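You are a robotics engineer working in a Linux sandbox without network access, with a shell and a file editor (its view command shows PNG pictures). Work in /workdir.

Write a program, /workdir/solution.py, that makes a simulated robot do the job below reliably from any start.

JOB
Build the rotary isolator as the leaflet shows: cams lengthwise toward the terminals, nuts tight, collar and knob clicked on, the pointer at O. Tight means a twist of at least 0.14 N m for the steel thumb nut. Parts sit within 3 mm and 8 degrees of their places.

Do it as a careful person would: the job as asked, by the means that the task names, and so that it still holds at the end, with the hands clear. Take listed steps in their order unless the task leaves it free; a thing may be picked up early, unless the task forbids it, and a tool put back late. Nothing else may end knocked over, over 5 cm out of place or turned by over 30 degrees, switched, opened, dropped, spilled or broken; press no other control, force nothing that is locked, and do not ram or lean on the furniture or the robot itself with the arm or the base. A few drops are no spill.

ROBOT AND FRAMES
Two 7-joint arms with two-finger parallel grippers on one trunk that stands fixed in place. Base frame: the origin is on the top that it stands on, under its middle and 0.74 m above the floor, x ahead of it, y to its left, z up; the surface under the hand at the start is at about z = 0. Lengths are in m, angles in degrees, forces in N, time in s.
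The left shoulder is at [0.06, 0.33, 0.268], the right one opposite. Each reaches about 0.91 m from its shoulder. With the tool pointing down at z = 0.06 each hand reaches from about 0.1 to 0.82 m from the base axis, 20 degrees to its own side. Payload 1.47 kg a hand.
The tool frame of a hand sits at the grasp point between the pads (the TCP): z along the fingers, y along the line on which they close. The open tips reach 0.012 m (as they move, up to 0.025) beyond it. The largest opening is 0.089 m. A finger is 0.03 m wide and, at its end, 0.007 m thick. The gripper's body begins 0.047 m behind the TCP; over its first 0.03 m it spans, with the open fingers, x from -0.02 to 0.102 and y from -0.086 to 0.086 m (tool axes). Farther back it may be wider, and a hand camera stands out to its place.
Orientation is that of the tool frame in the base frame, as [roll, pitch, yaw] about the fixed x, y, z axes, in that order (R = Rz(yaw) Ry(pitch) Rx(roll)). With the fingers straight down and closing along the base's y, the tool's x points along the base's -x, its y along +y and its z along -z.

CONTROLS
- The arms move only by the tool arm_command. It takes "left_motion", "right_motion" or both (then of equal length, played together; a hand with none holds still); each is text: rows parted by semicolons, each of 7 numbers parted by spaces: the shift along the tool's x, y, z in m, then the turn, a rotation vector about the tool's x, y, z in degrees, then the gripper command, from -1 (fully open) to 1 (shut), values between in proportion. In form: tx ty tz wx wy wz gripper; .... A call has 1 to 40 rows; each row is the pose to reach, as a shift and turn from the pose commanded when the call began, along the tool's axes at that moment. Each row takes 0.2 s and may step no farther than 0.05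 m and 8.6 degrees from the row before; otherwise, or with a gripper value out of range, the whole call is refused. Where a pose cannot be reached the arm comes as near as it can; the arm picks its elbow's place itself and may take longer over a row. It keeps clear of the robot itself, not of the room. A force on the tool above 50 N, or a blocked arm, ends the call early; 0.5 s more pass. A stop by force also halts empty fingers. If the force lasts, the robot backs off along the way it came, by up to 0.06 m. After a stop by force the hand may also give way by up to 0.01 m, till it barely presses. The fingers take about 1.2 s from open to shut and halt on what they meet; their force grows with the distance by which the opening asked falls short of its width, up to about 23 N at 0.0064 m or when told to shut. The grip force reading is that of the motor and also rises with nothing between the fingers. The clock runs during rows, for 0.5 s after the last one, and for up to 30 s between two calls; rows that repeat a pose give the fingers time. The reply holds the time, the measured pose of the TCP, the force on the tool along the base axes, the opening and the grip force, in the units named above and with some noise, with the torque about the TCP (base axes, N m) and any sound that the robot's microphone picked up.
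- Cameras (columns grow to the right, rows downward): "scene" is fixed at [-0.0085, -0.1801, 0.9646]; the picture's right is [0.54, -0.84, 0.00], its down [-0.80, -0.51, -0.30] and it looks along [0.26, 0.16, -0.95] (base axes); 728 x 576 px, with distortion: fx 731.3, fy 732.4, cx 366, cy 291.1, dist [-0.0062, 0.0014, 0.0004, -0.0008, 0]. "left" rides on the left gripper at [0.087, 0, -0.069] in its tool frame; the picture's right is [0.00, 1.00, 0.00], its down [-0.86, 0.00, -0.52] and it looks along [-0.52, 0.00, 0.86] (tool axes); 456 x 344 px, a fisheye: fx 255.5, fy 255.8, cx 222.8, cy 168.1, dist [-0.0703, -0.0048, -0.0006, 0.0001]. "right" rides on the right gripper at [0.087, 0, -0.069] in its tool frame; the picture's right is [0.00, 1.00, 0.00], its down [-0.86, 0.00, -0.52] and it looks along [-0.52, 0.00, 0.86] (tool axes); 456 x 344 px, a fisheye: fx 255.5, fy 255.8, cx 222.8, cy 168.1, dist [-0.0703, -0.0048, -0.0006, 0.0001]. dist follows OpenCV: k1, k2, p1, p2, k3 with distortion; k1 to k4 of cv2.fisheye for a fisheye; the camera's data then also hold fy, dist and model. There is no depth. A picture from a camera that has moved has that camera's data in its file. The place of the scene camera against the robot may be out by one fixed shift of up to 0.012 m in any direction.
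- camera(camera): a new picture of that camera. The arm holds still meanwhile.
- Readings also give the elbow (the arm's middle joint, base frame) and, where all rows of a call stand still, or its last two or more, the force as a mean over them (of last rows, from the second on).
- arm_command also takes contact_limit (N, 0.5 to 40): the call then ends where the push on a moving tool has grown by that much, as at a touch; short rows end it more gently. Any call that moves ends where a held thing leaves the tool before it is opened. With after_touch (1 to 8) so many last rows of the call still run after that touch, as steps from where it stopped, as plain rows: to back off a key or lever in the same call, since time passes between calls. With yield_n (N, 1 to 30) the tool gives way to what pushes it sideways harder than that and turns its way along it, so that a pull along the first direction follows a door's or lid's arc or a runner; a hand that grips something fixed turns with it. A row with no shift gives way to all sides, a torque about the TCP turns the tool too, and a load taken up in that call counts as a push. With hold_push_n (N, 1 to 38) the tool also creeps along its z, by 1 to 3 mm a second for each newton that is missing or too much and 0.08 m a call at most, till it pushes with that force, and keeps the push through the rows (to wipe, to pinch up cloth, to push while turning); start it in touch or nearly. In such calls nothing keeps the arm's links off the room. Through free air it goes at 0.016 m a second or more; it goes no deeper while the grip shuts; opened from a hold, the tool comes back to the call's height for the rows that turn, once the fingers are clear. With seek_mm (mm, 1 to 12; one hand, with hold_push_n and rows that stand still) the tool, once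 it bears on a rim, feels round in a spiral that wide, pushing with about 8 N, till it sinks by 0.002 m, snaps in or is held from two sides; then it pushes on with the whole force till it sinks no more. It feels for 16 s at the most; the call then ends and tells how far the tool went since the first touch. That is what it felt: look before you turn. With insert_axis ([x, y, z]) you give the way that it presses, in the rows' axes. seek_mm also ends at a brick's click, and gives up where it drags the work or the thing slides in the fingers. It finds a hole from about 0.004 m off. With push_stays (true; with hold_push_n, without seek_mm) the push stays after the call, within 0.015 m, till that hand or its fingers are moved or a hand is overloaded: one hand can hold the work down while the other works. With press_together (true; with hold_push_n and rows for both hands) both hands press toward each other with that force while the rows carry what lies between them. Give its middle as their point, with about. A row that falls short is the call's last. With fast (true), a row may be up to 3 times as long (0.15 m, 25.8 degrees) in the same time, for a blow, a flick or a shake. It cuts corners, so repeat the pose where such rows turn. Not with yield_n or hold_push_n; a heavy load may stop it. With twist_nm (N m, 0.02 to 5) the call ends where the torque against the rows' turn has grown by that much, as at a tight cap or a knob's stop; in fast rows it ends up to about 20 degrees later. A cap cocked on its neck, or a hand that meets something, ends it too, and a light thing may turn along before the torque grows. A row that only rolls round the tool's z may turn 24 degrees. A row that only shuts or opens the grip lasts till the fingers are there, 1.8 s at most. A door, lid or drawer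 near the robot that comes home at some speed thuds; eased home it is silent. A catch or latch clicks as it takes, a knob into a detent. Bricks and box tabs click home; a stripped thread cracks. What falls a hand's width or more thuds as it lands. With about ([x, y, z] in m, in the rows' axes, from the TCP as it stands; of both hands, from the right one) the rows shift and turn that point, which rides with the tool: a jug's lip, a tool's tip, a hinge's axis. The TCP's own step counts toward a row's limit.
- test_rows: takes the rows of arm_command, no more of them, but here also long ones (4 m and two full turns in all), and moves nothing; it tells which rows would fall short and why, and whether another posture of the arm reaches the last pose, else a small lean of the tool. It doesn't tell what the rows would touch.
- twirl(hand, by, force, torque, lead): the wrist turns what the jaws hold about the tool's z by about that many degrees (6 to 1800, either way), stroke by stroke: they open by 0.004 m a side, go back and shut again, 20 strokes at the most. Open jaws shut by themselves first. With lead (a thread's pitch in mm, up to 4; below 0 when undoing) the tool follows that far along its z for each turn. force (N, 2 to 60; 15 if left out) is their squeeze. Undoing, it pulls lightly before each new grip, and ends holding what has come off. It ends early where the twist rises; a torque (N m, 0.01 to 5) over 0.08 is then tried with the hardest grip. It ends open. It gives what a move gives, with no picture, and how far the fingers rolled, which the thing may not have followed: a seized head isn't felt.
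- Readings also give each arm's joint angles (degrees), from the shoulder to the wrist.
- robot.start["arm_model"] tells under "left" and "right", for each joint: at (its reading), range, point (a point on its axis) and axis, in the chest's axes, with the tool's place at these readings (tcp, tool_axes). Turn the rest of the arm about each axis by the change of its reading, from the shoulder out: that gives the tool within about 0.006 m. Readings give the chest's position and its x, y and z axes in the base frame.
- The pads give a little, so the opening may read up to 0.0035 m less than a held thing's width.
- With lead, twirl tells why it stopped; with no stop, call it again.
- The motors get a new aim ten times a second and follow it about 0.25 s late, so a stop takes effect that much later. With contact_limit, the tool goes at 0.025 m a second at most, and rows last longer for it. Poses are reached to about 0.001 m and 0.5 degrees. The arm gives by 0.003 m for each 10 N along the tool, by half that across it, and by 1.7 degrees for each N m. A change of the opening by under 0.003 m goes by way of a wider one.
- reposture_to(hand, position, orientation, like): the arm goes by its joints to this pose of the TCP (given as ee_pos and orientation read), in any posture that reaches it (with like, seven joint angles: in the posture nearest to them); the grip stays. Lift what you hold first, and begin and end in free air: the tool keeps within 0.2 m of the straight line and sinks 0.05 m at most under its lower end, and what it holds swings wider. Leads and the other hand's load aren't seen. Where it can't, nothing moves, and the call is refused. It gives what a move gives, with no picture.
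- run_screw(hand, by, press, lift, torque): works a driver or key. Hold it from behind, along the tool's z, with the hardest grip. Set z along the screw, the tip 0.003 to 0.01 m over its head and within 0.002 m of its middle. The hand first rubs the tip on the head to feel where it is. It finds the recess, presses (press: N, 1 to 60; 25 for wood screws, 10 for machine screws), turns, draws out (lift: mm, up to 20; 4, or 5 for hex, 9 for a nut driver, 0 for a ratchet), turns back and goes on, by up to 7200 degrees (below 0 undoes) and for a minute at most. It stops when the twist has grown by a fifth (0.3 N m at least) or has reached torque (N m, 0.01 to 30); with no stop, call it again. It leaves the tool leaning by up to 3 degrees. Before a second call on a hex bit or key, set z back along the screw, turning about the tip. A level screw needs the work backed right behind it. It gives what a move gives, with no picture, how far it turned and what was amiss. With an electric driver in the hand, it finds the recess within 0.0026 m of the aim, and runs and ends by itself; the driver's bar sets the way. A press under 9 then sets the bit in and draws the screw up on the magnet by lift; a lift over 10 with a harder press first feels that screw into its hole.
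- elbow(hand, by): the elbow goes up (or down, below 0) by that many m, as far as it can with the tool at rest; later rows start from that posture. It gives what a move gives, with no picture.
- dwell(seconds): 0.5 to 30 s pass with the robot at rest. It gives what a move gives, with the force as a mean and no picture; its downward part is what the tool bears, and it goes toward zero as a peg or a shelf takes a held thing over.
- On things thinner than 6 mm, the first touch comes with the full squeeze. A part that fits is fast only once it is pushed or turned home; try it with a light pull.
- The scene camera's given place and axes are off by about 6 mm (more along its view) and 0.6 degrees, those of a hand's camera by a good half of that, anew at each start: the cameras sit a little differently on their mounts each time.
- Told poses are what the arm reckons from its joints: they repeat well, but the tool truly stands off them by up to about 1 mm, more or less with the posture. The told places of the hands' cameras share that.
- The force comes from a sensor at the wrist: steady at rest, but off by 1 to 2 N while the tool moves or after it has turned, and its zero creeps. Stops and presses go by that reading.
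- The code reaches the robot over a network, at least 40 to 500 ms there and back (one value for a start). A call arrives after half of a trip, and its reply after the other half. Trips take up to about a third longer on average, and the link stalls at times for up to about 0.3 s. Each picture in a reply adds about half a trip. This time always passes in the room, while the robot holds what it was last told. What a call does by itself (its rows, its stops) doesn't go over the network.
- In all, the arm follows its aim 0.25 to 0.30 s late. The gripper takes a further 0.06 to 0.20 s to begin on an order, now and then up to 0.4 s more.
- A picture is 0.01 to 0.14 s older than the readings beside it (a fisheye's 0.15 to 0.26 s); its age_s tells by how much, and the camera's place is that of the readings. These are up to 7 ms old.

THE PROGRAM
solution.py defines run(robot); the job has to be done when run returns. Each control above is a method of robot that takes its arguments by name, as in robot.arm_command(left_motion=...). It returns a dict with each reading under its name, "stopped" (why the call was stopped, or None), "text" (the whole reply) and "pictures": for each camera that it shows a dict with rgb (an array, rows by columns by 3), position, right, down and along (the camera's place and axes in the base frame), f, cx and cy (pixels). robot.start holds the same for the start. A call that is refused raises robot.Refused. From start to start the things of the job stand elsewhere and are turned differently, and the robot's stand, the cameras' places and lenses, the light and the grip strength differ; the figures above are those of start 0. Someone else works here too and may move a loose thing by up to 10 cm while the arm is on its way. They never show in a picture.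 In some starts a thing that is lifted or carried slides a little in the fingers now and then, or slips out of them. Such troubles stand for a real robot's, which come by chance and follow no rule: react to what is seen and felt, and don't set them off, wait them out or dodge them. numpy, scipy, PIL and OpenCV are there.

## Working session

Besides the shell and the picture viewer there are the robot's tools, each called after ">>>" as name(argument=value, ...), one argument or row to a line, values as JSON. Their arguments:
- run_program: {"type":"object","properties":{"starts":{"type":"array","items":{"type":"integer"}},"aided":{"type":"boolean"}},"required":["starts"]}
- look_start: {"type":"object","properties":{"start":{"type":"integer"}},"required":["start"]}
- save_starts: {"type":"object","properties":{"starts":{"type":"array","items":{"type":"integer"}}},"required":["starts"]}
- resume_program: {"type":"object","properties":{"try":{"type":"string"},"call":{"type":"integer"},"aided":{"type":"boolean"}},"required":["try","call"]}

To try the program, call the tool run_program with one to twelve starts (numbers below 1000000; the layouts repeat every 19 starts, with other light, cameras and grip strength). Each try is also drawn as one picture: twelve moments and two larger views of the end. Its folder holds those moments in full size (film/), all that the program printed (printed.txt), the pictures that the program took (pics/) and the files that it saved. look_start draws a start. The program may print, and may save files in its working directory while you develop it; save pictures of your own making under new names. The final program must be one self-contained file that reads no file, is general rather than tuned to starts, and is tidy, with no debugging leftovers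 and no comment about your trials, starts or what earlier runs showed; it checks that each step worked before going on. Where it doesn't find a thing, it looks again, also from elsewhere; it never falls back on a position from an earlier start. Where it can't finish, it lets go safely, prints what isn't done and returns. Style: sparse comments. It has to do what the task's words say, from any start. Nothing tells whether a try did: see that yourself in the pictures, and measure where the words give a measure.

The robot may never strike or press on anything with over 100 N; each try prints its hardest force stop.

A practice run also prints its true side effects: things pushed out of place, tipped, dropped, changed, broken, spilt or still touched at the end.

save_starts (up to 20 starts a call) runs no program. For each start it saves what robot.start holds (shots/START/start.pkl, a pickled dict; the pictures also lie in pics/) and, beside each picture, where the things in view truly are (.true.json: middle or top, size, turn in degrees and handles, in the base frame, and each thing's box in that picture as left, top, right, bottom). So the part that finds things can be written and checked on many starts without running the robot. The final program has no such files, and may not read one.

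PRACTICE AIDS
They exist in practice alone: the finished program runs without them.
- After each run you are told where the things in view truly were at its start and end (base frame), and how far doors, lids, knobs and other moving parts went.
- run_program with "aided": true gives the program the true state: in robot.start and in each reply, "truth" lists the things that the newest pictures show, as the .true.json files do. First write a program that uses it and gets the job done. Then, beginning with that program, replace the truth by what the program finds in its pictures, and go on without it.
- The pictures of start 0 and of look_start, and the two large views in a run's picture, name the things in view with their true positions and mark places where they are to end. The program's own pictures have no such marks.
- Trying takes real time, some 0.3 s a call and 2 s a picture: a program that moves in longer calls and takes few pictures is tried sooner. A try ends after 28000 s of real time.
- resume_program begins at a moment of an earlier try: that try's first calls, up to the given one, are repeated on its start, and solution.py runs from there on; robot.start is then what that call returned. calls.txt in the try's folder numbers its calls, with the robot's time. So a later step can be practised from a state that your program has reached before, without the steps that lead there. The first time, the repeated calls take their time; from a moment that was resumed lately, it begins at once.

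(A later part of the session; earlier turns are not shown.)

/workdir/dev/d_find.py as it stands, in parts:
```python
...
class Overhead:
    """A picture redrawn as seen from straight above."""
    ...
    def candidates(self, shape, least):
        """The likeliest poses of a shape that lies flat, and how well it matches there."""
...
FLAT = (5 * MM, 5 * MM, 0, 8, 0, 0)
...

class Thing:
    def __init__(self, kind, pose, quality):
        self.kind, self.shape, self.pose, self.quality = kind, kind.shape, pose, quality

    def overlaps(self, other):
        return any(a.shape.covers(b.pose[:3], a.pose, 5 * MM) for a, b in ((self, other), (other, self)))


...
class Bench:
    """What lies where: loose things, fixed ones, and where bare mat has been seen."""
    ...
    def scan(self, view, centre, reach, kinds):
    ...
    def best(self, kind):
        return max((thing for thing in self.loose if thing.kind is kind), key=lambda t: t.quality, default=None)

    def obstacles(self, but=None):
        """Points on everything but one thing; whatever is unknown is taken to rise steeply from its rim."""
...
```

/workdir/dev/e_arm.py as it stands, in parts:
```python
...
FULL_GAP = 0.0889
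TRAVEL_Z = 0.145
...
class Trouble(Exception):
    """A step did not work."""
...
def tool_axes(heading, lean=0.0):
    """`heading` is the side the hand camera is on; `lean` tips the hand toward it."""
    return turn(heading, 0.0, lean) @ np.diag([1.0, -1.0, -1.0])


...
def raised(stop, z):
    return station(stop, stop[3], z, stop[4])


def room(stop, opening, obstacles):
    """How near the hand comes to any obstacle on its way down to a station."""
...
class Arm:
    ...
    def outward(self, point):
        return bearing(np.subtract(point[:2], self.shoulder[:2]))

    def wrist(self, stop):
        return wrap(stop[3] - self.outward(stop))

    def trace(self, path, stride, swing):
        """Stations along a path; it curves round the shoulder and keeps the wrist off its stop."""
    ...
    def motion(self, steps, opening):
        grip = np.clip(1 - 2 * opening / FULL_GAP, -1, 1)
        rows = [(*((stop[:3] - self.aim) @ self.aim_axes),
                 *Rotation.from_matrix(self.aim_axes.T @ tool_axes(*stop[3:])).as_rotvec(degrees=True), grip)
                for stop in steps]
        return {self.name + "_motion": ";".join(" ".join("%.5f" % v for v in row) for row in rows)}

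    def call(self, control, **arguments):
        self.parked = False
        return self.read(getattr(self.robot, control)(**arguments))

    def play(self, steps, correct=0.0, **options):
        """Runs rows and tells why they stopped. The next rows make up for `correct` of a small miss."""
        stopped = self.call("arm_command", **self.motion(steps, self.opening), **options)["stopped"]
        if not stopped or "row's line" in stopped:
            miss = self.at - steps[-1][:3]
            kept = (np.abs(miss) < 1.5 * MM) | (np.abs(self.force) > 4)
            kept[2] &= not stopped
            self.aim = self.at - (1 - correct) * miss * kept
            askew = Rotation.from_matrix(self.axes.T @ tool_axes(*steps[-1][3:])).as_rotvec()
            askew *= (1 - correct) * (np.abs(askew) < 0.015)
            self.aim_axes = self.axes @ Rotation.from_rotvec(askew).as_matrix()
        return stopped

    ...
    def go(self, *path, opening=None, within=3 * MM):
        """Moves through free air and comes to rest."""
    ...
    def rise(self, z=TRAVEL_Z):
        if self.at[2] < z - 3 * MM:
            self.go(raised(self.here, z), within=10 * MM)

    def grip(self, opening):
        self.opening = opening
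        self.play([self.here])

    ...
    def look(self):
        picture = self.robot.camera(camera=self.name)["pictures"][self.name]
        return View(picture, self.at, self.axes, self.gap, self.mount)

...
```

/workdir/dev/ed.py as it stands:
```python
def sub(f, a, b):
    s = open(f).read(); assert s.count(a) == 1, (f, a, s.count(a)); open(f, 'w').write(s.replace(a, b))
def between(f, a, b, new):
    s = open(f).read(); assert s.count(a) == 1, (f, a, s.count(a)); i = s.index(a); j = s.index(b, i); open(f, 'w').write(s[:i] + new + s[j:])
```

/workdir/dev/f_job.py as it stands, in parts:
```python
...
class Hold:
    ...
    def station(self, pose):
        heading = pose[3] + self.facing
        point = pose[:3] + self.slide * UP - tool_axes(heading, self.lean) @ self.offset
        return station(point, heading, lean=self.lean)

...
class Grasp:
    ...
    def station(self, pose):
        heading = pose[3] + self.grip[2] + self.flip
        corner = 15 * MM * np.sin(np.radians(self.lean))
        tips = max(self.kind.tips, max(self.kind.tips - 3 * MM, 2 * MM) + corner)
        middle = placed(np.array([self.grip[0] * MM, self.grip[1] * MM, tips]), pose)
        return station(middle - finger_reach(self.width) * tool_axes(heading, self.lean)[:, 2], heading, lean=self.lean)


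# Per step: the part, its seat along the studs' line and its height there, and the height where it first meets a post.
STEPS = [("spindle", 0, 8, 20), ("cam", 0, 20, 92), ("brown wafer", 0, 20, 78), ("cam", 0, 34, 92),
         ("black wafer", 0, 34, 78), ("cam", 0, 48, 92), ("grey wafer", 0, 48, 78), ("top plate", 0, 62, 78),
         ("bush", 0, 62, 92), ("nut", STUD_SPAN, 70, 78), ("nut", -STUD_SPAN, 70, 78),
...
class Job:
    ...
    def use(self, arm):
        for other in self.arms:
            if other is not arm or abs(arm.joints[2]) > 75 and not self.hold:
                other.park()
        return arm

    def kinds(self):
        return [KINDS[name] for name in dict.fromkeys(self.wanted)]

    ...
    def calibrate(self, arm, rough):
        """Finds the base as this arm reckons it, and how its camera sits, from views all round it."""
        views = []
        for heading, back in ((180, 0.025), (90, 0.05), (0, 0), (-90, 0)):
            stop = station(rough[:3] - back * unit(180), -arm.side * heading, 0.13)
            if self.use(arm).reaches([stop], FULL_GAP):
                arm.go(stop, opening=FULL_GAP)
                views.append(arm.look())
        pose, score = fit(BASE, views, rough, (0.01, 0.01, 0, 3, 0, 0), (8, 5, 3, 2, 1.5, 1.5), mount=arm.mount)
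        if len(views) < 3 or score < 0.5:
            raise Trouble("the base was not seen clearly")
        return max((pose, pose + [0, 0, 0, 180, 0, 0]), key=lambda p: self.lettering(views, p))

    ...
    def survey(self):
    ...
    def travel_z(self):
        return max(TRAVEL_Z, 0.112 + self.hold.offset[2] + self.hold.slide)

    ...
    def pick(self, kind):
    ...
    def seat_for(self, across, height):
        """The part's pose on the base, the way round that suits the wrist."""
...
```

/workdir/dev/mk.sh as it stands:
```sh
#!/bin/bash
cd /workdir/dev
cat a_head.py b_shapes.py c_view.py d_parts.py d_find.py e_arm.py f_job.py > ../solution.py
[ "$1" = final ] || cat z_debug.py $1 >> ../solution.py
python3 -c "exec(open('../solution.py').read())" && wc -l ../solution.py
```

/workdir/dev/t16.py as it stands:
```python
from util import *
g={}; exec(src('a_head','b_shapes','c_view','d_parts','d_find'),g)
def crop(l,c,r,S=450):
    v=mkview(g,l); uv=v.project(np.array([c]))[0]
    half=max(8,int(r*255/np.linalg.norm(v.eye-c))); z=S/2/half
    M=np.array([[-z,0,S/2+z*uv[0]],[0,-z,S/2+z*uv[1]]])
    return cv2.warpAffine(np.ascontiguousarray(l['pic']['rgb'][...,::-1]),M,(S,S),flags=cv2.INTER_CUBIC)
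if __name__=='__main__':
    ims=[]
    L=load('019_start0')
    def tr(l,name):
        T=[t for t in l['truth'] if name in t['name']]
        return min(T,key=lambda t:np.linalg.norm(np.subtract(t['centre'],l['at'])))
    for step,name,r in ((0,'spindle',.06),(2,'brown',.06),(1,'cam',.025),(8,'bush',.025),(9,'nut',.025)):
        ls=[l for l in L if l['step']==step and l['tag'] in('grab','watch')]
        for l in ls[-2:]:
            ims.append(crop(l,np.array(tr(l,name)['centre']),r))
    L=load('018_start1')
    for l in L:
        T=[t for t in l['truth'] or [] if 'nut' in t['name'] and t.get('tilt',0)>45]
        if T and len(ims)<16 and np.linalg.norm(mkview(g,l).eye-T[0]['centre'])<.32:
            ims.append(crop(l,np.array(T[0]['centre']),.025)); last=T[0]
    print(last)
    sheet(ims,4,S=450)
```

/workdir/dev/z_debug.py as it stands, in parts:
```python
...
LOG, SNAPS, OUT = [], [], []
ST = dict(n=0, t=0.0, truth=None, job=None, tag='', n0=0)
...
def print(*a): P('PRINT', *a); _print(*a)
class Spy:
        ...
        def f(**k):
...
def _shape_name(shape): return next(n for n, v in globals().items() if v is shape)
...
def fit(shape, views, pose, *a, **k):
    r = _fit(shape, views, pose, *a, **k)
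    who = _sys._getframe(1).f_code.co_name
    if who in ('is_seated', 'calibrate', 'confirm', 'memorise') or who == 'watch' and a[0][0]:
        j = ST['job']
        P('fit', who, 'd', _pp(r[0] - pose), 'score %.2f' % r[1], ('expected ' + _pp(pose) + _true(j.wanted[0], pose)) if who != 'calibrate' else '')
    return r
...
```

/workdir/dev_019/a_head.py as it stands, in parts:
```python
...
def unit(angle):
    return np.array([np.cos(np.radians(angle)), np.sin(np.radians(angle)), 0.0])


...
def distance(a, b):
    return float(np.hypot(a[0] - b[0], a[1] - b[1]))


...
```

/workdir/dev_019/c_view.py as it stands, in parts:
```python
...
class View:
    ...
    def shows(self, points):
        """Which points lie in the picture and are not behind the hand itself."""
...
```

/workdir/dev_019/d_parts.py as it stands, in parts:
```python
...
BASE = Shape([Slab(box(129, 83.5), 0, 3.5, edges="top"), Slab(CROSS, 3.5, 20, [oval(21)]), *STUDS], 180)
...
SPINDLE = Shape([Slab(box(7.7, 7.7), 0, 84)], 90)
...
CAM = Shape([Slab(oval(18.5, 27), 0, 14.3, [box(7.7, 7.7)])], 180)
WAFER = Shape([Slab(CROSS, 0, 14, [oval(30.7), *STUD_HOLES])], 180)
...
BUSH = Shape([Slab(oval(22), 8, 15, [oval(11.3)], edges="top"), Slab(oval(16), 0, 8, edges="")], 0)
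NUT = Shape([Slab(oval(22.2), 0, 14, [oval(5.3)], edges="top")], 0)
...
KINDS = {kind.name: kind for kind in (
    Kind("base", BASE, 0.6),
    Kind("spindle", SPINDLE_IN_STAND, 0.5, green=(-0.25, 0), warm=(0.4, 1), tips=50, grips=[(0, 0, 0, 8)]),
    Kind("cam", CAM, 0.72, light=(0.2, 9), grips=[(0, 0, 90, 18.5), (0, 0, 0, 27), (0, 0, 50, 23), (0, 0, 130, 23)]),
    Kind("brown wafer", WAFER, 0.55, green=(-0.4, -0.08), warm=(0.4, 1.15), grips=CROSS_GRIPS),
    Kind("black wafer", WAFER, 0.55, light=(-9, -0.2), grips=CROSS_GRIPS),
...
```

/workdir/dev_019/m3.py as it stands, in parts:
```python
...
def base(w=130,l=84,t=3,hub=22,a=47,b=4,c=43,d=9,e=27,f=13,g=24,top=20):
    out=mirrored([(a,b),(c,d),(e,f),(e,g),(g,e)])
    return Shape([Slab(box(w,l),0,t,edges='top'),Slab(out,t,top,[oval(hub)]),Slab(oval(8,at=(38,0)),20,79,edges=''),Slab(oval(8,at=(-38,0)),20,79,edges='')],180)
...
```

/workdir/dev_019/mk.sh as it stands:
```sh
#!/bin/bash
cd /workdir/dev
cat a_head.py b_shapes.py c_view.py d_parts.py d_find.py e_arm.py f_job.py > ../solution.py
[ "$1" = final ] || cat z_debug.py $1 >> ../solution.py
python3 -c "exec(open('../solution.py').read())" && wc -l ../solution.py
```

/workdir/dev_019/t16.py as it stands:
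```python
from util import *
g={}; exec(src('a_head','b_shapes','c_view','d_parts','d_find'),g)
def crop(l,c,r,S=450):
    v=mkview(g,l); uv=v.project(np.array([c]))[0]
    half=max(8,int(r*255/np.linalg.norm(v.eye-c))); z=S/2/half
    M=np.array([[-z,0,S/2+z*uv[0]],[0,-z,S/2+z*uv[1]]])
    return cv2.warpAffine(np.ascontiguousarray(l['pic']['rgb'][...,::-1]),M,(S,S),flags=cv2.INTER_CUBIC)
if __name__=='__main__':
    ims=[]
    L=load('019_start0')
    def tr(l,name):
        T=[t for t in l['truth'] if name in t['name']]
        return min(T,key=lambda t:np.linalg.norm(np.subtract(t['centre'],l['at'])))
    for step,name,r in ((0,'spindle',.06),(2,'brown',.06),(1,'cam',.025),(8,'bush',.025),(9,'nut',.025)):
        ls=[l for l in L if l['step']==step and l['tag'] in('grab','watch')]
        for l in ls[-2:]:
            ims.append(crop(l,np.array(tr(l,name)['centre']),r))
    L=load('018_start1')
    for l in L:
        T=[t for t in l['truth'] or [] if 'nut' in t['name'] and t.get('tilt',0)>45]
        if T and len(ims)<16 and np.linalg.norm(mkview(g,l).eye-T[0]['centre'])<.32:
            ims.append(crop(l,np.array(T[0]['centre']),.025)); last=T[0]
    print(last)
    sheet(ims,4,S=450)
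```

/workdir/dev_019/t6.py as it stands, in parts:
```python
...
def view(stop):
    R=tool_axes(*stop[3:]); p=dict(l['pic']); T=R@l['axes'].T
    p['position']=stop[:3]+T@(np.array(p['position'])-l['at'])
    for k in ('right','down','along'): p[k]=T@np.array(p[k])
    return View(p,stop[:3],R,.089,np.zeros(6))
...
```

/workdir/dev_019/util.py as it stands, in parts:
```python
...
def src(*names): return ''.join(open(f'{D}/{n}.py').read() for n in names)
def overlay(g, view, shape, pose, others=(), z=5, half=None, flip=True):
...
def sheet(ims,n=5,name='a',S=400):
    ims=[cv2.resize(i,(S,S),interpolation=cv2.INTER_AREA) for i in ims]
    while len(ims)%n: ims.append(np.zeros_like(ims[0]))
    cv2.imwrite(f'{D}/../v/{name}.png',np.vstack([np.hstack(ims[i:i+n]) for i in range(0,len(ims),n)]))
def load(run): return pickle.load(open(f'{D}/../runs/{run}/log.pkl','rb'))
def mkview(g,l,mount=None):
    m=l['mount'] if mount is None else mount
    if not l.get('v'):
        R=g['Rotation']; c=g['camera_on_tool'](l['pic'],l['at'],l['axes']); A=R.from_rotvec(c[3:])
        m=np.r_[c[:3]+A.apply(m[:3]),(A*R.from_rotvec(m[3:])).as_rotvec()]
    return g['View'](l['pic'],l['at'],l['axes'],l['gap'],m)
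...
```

View /workdir/v/a.png

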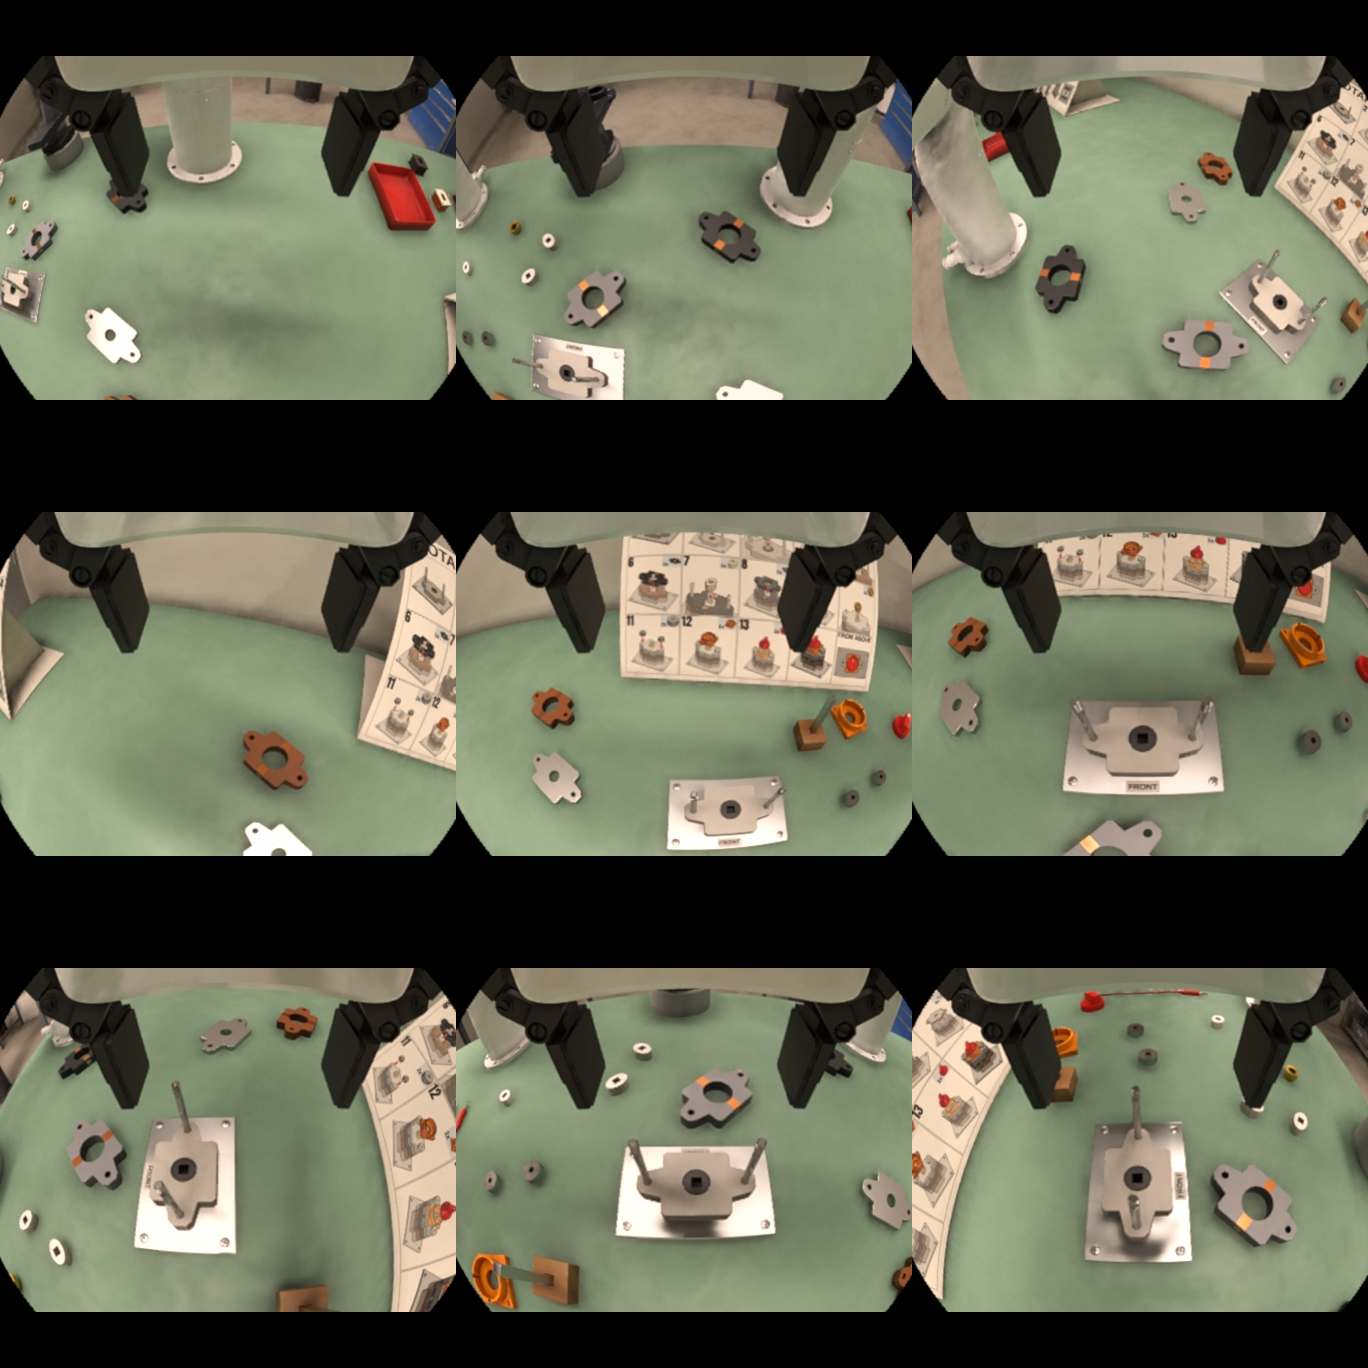

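```bash
cd /workdir/dev; cat > t18.py <<'E'
from util import *
g={}; exec(src('a_head','b_shapes','c_view','d_parts','d_find'),g); globals().update(g)
np.set_printoptions(suppress=True,precision=1,linewidth=200)
L=load('027_start17'); ls=[l for l in L if l['tag']=='calibrate']
m0=ls[0]['mount'].copy(); print(m0*1000)
b=Bench(); v=mkview(g,L[4]); b.scan(v,v.eye-0.06*v.tool_axes[:,0],0.28,[KINDS['base']]); rough=b.loose[0].pose; print(rough*[1000,1000,1000,1,1,1])
ims=[]
for reaches in [(8,5,3,2,1.5,1.5),(12,8,8,5,5,3,2,1.5,1.5),(8,8,8,5,3,2,1.5,1.5)]:
    views=[mkview(g,l) for l in ls]; m=m0.copy()
    if not ims: ims+=[overlay(g,v,BASE,rough) for v in views]
    p,s=fit(BASE,views,rough,(0.01,0.01,0,3,0,0),reaches,mount=m); print(reaches,p*[1000,1000,1000,1,1,1],s,(m-m0)*1000)
    ims+=[overlay(g,v,BASE,p) for v in views]
sheet(ims[:12],4)
E
python3 t18.py
```

```text
[  88.1   -0.2  -67.8 -426.3 -427.  1527.4]
[317.2  16.2   0.   89.9   0.    0. ]
(8, 5, 3, 2, 1.5, 1.5) [317.4  12.9   0.   89.6   0.    0. ] 0.37707756033123924 [ 3.8 -5.2 -5.4 -8.8 -2.   9.4]
(12, 8, 8, 5, 5, 3, 2, 1.5, 1.5) [317.4  12.8   0.   89.7   0.    0. ] 0.37601757308406153 [ 3.9 -5.4 -5.5 -8.7 -1.6  8. ]
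(8, 8, 8, 5, 3, 2, 1.5, 1.5) [317.4  12.8   0.   89.7   0.    0. ] 0.37642291833576164 [ 3.8 -5.4 -5.5 -8.6 -1.5  8.3]
```

View /workdir/v/a.png

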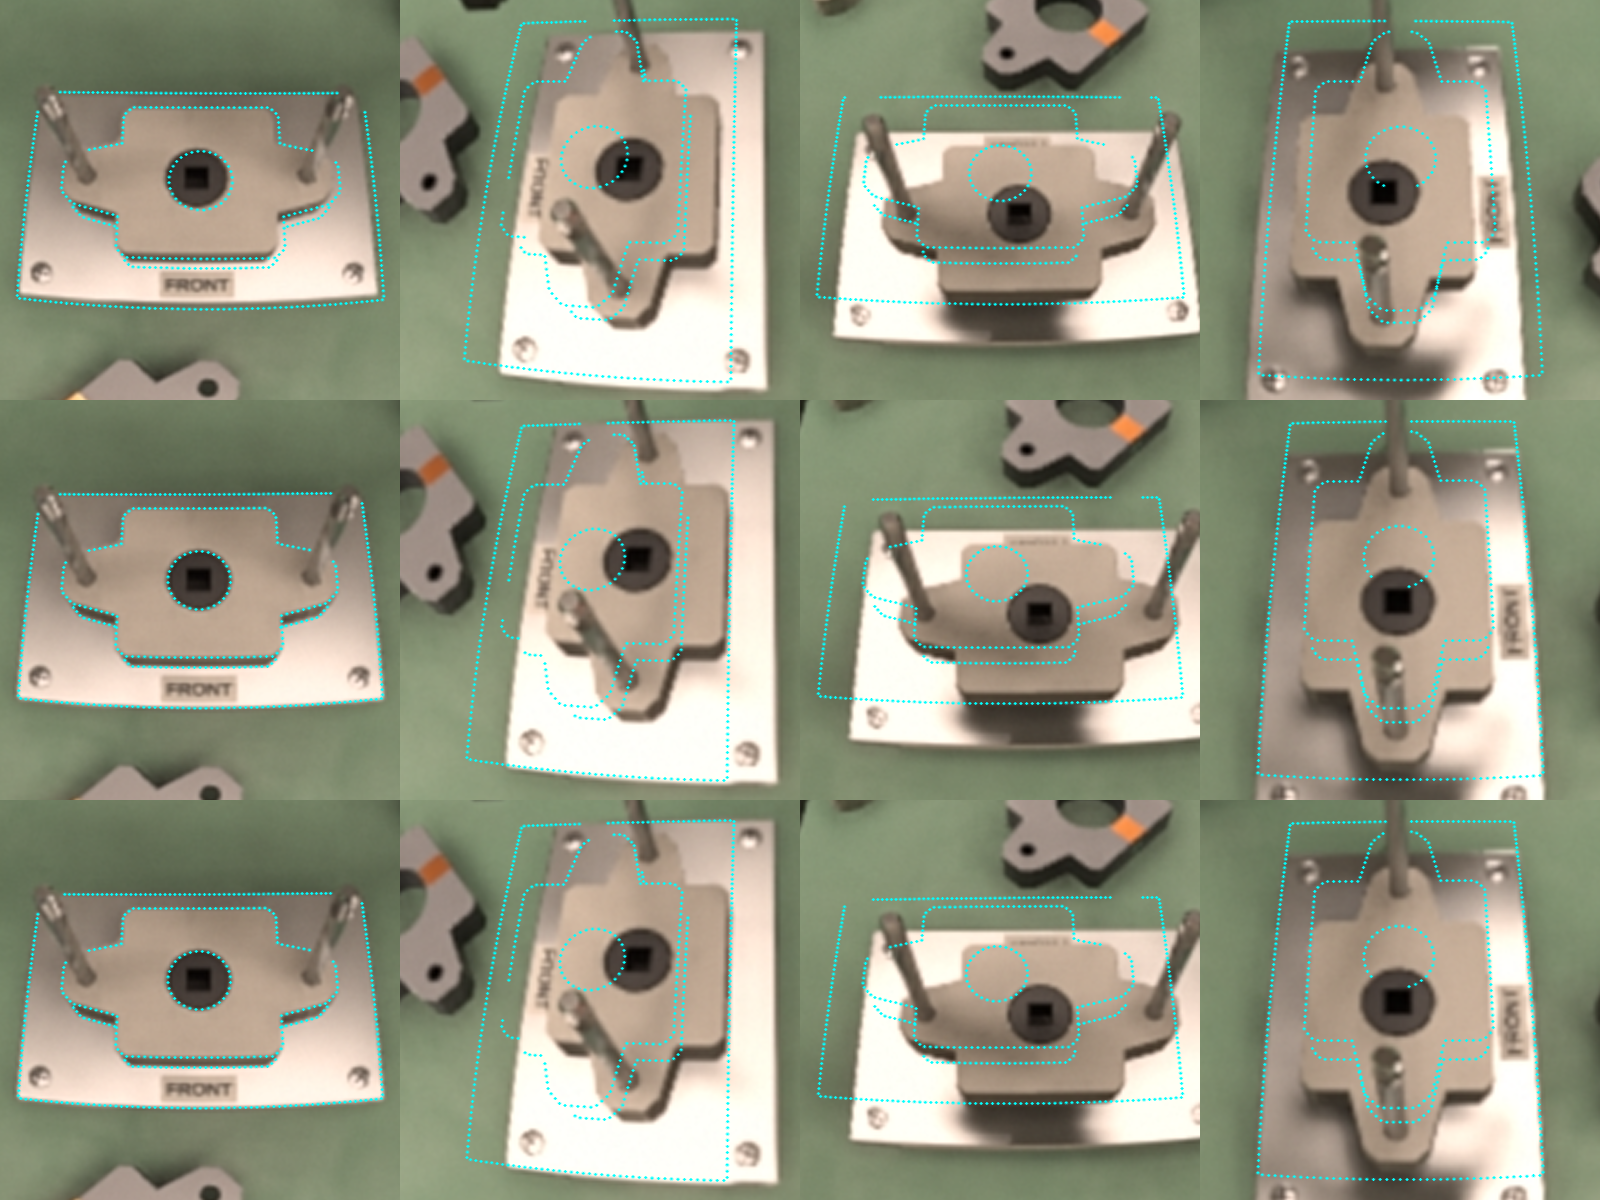

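```bash
cd /workdir/dev; cat > t17.py <<'E'
from util import *
L=load('027_start9')
ims=[]
for i,l in enumerate(L):
    c=[(np.round(np.array(t['centre'])*1000).astype(int).tolist(),t.get('tilt')) for t in l['truth'] or [] if 'cam' in t['name'] and t['centre'][2]<.02]
    if l['n']>100: print(i,l['n'],l['tag'],l['arm'],c)
E
python3 t17.py | head -70
```

```text
29 102 memorise right [([193, -50, 7], 0), ([102, -41, 7], 0), ([102, -171, 8], 2)]
30 111 grab right [([193, -50, 7], 0), ([102, -41, 7], 0), ([215, -131, 7], 0)]
31 114 grab right [([193, -50, 7], 0), ([102, -41, 7], 0), ([215, -131, 7], 0)]
32 117 grab right [([193, -50, 7], 0), ([11, -22, 7], 0), ([215, -131, 7], 0)]
33 121 grab right [([193, -50, 7], 0), ([11, -22, 7], 0), ([215, -131, 7], 0)]
34 124 grab right [([193, -50, 7], 0), ([11, -22, 7], 0), ([215, -131, 7], 0)]
35 128 memorise right [([193, -51, 7], 0), ([11, -22, 7], 0), ([215, -131, 7], 0)]
36 131 watch right [([11, -22, 7], 0), ([215, -131, 7], 0)]
37 136 is_seated right [([11, -22, 7], 0), ([215, -131, 7], 0)]
38 141 grab left [([11, -22, 7], 0), ([215, -131, 7], 0)]
39 144 grab left [([11, -22, 7], 0), ([215, -131, 7], 0)]
40 148 memorise left [([11, -22, 7], 0), ([215, -131, 7], 0)]
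41 151 watch left [([11, -22, 7], 0), ([215, -131, 7], 0)]
42 156 is_seated left [([11, -22, 7], 0), ([215, -131, 7], 0)]
43 160 grab right [([11, -22, 7], 0), ([215, -131, 7], 0)]
44 163 grab right [([11, -22, 7], 0), ([215, -131, 7], 0)]
45 167 memorise right [([11, -22, 7], 0), ([215, -131, 7], 0)]
46 170 watch right [([11, -22, 7], 0)]
47 175 is_seated right [([11, -22, 7], 0)]
48 179 grab left [([11, -22, 7], 0)]
49 182 grab left [([11, -22, 7], 0)]
50 186 memorise left [([11, -22, 7], 0)]
51 195 grab left [([11, -22, 7], 0)]
52 198 grab left [([11, -22, 7], 0)]
53 202 memorise left [([11, -22, 7], 0)]
54 205 watch left [([11, -22, 7], 0)]
55 210 is_seated left [([11, -22, 7], 0)]
56 215 view_from right [([11, -22, 7], 0)]
57 218 view_from right [([11, -22, 7], 0)]
58 221 view_from right [([11, -22, 7], 0)]
59 224 view_from right [([11, -22, 7], 0)]
60 227 view_from right [([11, -22, 7], 0)]
61 230 view_from right [([11, -22, 7], 0)]
62 233 view_from right [([11, -22, 7], 0)]
63 236 view_from right [([11, -22, 7], 0)]
64 241 view_from left [([11, -22, 7], 0)]
65 245 view_from right [([11, -22, 7], 0)]
66 248 view_from right [([11, -22, 7], 0)]
67 253 view_from left [([11, -22, 7], 0)]
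68 257 view_from right [([11, -22, 7], 0)]
69 261 view_from left [([11, -22, 7], 0)]
70 264 view_from left [([11, -22, 7], 0)]
71 267 view_from left [([11, -22, 7], 0)]
72 272 view_from right [([11, -22, 7], 0)]
73 276 view_from left [([11, -22, 7], 0)]
74 279 view_from left [([11, -22, 7], 0)]
75 282 view_from left [([11, -22, 7], 0)]
76 285 view_from left [([11, -22, 7], 0)]
77 288 view_from left [([11, -22, 7], 0)]
78 291 view_from left [([11, -22, 7], 0)]
79 294 view_from left [([11, -22, 7], 0)]
```

```bash
cd /workdir/dev; cat > t17.py <<'E'
from t16 import *
L=load('027_start9')
c=np.array([.011,-.022,.007]); ims=[]
for i,l in enumerate(L):
    if i<32: continue
    v=mkview(g,l)
    if v.shows(c[None])[0] and np.linalg.norm(v.eye-c)<.36:
        print(i,l['arm'],l['at'].round(2),v.eye.round(2)); ims.append(crop(l,c,.13))
sheet(ims[:12],4)
E
python3 t17.py; ls ../runs/027_start9/film | head -20
```

```text
32 right [ 0.11 -0.04  0.05] [ 0.2  -0.07  0.1 ]
33 right [ 0.19 -0.05  0.15] [ 0.27 -0.09  0.22]
43 right [ 0.22 -0.13  0.15] [ 0.26 -0.06  0.22]
59 right [ 0.13 -0.1   0.2 ] [ 0.21 -0.05  0.26]
71 left [0.13 0.1  0.2 ] [0.21 0.06 0.26]
00_0s.png
01_23s.png
02_51s.png
03_86s.png
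04_127s.png
05_169s.png
06_200s.png
07_256s.png
08_325s.png
09_401s.png
10_471s.png
11_569s.png
```

View /workdir/v/a.png

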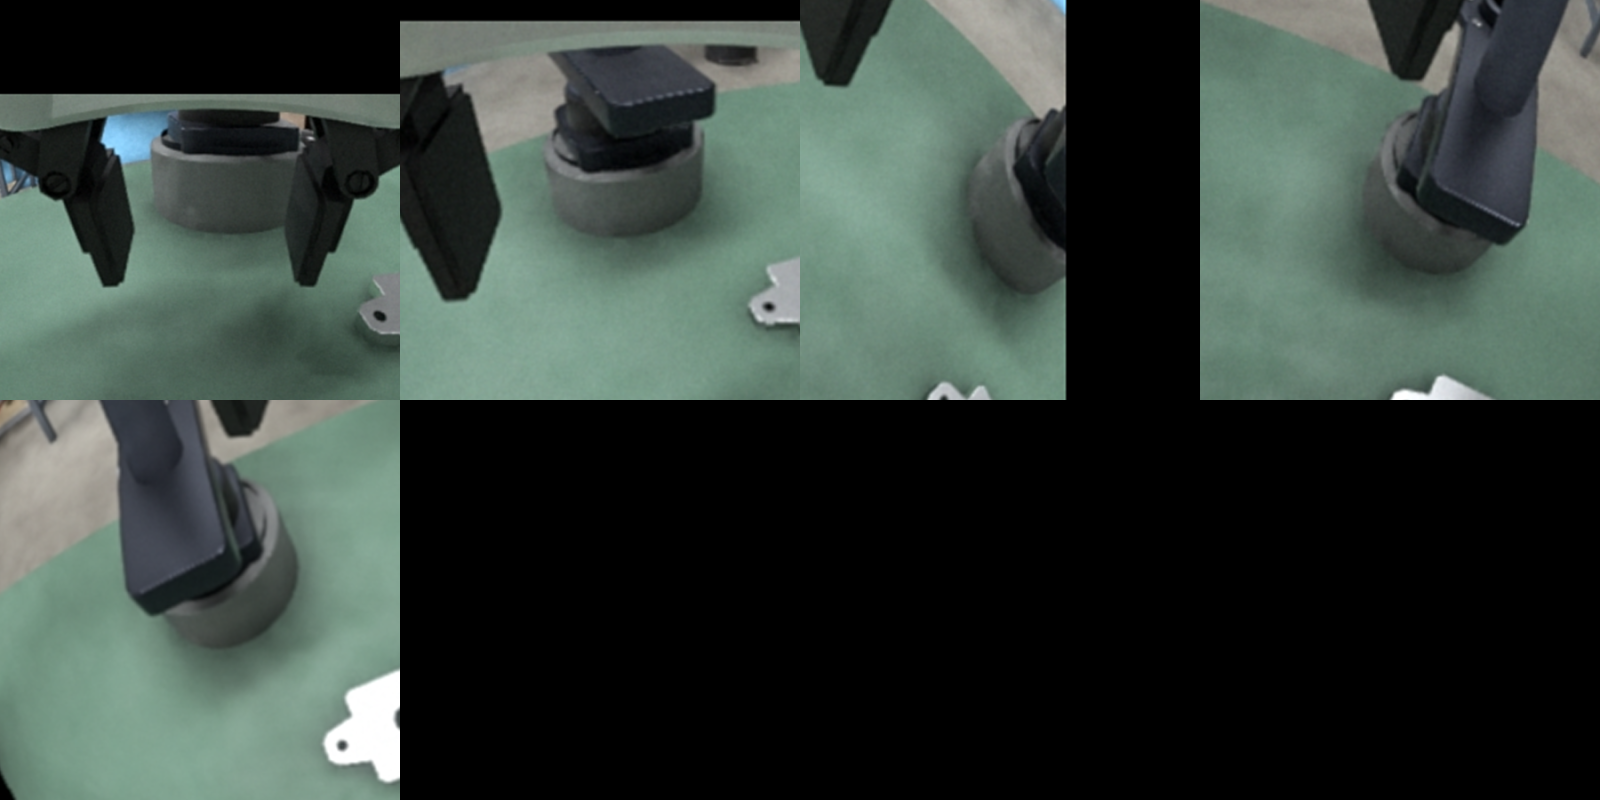

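```bash
cd /workdir/dev
python3 - <<'E'
from ed import *
sub('f_job.py','''        pose, score = fit(BASE, views, rough, (0.01, 0.01, 0, 3, 0, 0), (8, 5, 3, 2, 1.5, 1.5), mount=arm.mount)
        if len(views) < 3 or score < 0.5:
            raise Trouble("the base was not seen clearly")
''','''        if len(views) < 3:
            raise Trouble("the base is out of reach")
        pose, score = fit_with_mount(BASE, views, rough, arm.mount)
        if score < 0.5:
            raise Trouble("the base was not seen clearly")
''')
sub('d_find.py','''class Thing:
''','''def fit_with_mount(shape, views, rough, mount):
    """Finds a shape and corrects the camera's mount; a shift of the mount shows as a miss that turns with the hand."""
    singles = [max((fit(shape, [view], pose, FLAT) for pose, _ in Overhead(view, rough, 0.11).candidates(shape, -9)[:2]),
                   key=lambda found: found[1])[0] for view in views]
    design = np.vstack([np.c_[np.eye(2), -view.tool_axes[:2, :2]] for view in views])
    x, y, *shift = np.linalg.lstsq(design, np.concatenate([pose[:2] for pose in singles]), rcond=None)[0]
    mount[:2] += shift
    return fit(shape, views, [x, y, *rough[2:]], (0.01, 0.01, 0, 3, 0, 0), (8, 5, 3, 2, 1.5, 1.5), mount=mount)


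class Thing:
''')
sub('z_debug.py',"who in ('is_seated', 'calibrate', 'confirm', 'memorise')","who in ('is_seated', 'fit_with_mount', 'confirm', 'memorise')")
sub('z_debug.py',"if who != 'calibrate'","if who != 'fit_with_mount'")
E
cat > t18.py <<'E'
from util import *
import glob
g={}; exec(src('a_head','b_shapes','c_view','d_parts','d_find'),g); globals().update(g)
np.set_printoptions(suppress=True,precision=1,linewidth=200)
for r in sorted(glob.glob('../runs/027*')+glob.glob('../runs/019*')):
  L=load(r.split('/')[-1])
  hub=[t for l in L for t in l['truth'] or [] if 'hub' in t['name']][0]['centre']
  for arm in ('left','right'):
    ls=[l for l in L if l['tag']=='calibrate' and l['arm']==arm]
    if not ls: continue
    m=ls[0]['mount'].copy(); m0=m.copy()
    rough=np.array([hub[0]+.008,hub[1]-.006,0,90.5,0,0])
    p,s=fit_with_mount(BASE,[mkview(g,l) for l in ls],rough,m); print(r[-11:],arm,len(ls),(p[:2]-hub[:2])*1000,'%.1f %.2f'%(p[3],s),(m-m0)*1000)
E
python3 t18.py; python3 -c "
from util import *
L=load('027_start2'); print([t for t in L[-1]['truth'] if 'bush' in t['name']])"
```

```text
/019_start0 left 4 [0.2 0.3] 89.8 0.79 [-1.1  1.6 -1.3 -1.1 -0.4  6.4]
/019_start0 right 4 [-0.4 -0.3] 90.1 0.83 [ 3.5  2.  -9.3 -1.   4.3 -7.9]
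019_start10 left 4 [-0.5  0.1] 90.1 0.84 [ 1.9 -1.8 -4.2 -0.1 -6.3 -5.7]
019_start10 right 4 [-0.2 -0.1] 90.0 0.81 [-4.5  2.1  3.   1.7 -4.1 -4.4]
019_start11 left 4 [-0.2  0.1] 89.9 0.83 [-0.8 -4.1 -2.4 -0.2  3.5  4.1]
019_start11 right 4 [ 0.3 -0.2] 89.9 0.79 [-0.  -0.6 -1.4  1.8 -2.   1.7]
019_start12 left 4 [-0.1 -0.2] 89.8 0.82 [ 3.3  1.7 -4.2 -0.6 -9.6  0.5]
019_start12 right 4 [ 0.2 -0.3] 90.5 0.78 [-2.7  0.2  3.5  5.5  9.7 -6.8]
019_start13 left 4 [-0.3  0.1] 89.8 0.80 [ 1.3 -0.9 -3.4  5.6 -0.9 -3.1]
019_start13 right 4 [-0.2 -0.3] 90.2 0.82 [-2.8  2.9  0.  -7.9 -5.9 -1. ]
019_start15 left 4 [-0.2  0.1] 90.0 0.82 [-2.8  1.5 -1.5  2.2  5.  -5.3]
019_start15 right 4 [0.  0.3] 90.0 0.81 [-4.7 -0.2  5.6  8.1  3.4 -0.2]
/019_start5 left 4 [0.3 0.6] 90.2 0.82 [ 0.  -0.4  0.8 -5.8 -4.1 -6.6]
/019_start5 right 4 [-0.2  0.2] 90.0 0.79 [ 3.1 -0.8 -1.3 -1.8  1.7  3.6]
/019_start9 left 4 [-0.2  0.2] 90.1 0.80 [-1.4 -1.2 -0.8  6.2 -1.3 -1.1]
/019_start9 right 4 [-0.1 -0.1] 90.4 0.82 [-3.1 -0.3 -1.2 -1.2  7.6 -8. ]
/027_start1 left 4 [-0.7 -0.7] 90.2 0.84 [-4.1 -3.2 -0.8  0.2  3.9 -0.7]
/027_start1 right 4 [-0.2  0.3] 90.1 0.85 [-3.3 -1.3 -0.4 -1.8 -5.6  0.9]
027_start12 left 4 [-0.2 -0.3] 89.8 0.80 [ 2.9  1.4 -4.2 -0.4 -7.2  2.1]
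027_start12 right 4 [-0.  -0.2] 90.2 0.77 [-2.5  0.6  3.2  6.7  7.4 -2.7]
027_start16 left 4 [0. 0.] 89.6 0.79 [-3.   2.2  2.3 -3.   4.   2.5]
027_start16 right 4 [0.1 0.5] 90.3 0.82 [-1.2  5.9  2.1 -0.2  1.1 -2.6]
027_start17 left 4 [-0.   0.1] 89.6 0.78 [-4.   2.  -4.9 -8.6 -2.3  7.3]
027_start18 left 4 [-0.3  1.4] 89.2 0.82 [ 1.9  2.7 -5.4 -4.3 -3.5 12.1]
027_start18 right 4 [0.1 0.1] 90.2 0.82 [-1.7 -1.4 -0.2  0.1  1.3 -5.4]
/027_start2 left 4 [-0.4 -0. ] 90.4 0.81 [-4.4  1.3  1.2  1.1 -0.9  2.1]
/027_start2 right 4 [-1.2  0.6] 90.0 0.80 [-1.2 -0.8  1.6  5.5  7.6  0.1]
/027_start3 left 4 [-0.   0.7] 90.2 0.79 [ 2.2  4.   1.2 -0.4 -1.4 -1.5]
/027_start3 right 4 [-0.5  0.7] 89.5 0.82 [ 1.5  4.6  1.1  3.2 -0.3 14. ]
/027_start9 left 4 [-0.  0.] 90.2 0.82 [-1.  -1.6 -0.4  3.1 -2.5 -2.4]
/027_start9 right 4 [-0.1  0. ] 90.0 0.84 [-2.1  0.4 -1.  -3.9  0.9 -1.2]
[{'name': 'brass bush', 'centre': [0.195, 0.037, 0.008], 'size': [0.022, 0.022, 0.015], 'yaw': 121.0, 'tilt': 180, 'foot_top_z': [0.0, 0.015]}]
```

```bash
cd /workdir/dev; cat > h3.py <<'E'

# ---- harness: let parts fall and photograph them
def truths(name): return [t for t in ST['truth'] or [] if name.split()[0] in t['name'] and name.split()[-1] in t['name']]
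def fall(job, rng, lean):
    hold = job.hold; arm = hold.arm
    stop = raised(hold.station(job.seat_for(0, 20)), job.travel_z())
    if lean:
        stop = raised(arm.here, 0.13); stop[3] = arm.outward(stop) + 75 * np.sign(arm.wrist(stop)); 
        if not arm.reaches([stop, station(stop, stop[3], lean=lean)], hold.gap): return fall(job, rng, 0)
        arm.go(stop, station(stop, stop[3], lean=lean), within=0.01); arm.grip(hold.gap + 0.02); at = arm.at.copy()
        arm.go(stop, within=0.01)
    else:
        steps = arm.trace([stop], 0.045, 8.0); steps += steps[-1:] * 3
        k = min(int(rng.integers(0, len(steps) - 3)), 30)
        key = arm.name + '_motion'
        text = ';'.join(([arm.motion(steps[:k], 0)[key]] if k else []) + [arm.motion(steps[k:k + 3], hold.gap + 0.03)[key]])
        arm.call('arm_command', **{key: text}); at = steps[min(k + 1, len(steps) - 1)][:3]
    job.hold = None
    arm.go(raised(arm.here, 0.19), opening=FULL_GAP, within=0.01)
    return at
def build(job):
    job.survey()
    rng = np.random.default_rng(int(1e6 * abs(job.arms[0].mount[0])))
    names = ['spindle', 'nut', 'bush', 'cam', 'knob', 'collar', 'nut', 'cam', rng.choice(['brown wafer', 'grey wafer', 'black wafer']), 'cam', 'top plate']
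    for name in names:
        for again in range(2):
            try:
                job.pick(KINDS[name]); arm = job.hold.arm; shape = job.hold.shape
                before = {tuple(t['centre']) for t in truths(name) if t['centre'][2] < 0.03}
                bare = np.packbits(job.bench.bare)
                known = [(_shape_name(s), p) for s, p in job.bench.fixed + [(t.shape, t.pose) for t in job.bench.loose]]
                at = fall(job, rng, -75 * again)
                v = arm.look(); LOG[-1].update(tag='lost', name=name, bare=bare, known=known, drop=at)
                T = [t for t in truths(name) if all(np.linalg.norm(np.subtract(t['centre'], b)) > 0.004 for b in before)]
                if not T: print('gone', name, at); break
                t = min(T, key=lambda t: distance(t['centre'], at)); c = np.array(t['centre']); LOG[-1].update(target=t)
                print('fell', name, 'lean' * again, 'd %.0f' % (1000 * distance(c, at)), 'base %.0f' % (1000 * distance(c, job.base[arm])), 'tilt', t['tilt'], t['foot_top_z'])
                flat = t['tilt'] < 2 and t['foot_top_z'][0] < 0.001
                if not flat or shape in (NUT, BUSH, CAM):
                    arm = job.use(min(job.arms, key=lambda a: -a.side * c[1] - 0.06 * (a is arm)))
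                    ob = job.bench.obstacles()
                    for tw in (-100, 0, 100):
                        h = arm.outward(c) + tw
                        stops = [station(c - 0.025 * unit(h), h, z) for z in (0.065, 0.09, 0.12, 0.145)]
                        stop = next((s for s in stops if room(s, FULL_GAP, ob) > 0.012 and s[2] > t['foot_top_z'][1] + 0.025), stops[-1])
                        if arm.reaches([raised(stop, TRAVEL_Z), stop], FULL_GAP):
                            arm.rise(); arm.go(raised(stop, TRAVEL_Z), stop, opening=FULL_GAP, within=0.01); arm.look()
                            t = min(truths(name) or [t], key=lambda t: distance(t['centre'], c))
                            LOG[-1].update(tag='inspect', name=name, target=t, known=known)
                    arm.rise()
                if not flat:
                    job.bench.loose = [x for x in job.bench.loose if distance(x.pose, t['centre']) > 0.015]
                    job.bench.fixed.append((shape if shape is not SPINDLE else WAFER, np.array([*t['centre'][:2], 0, t['yaw'], 0, 0])))
                    break
                job.scan(v, job.kinds())
            except Trouble as e:
                print('trouble', name, e); job.hold = None
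                for arm in job.arms: arm.rise()
                break
def _find(s, kind, f=Job.find):
    if kind.name != 'base' and not s.bench.best(kind): raise Trouble('none')
    return f(s, kind)
Job.find = _find
Job.build = build
E
./mk.sh h3.py
```

```text
1328 ../solution.py
```

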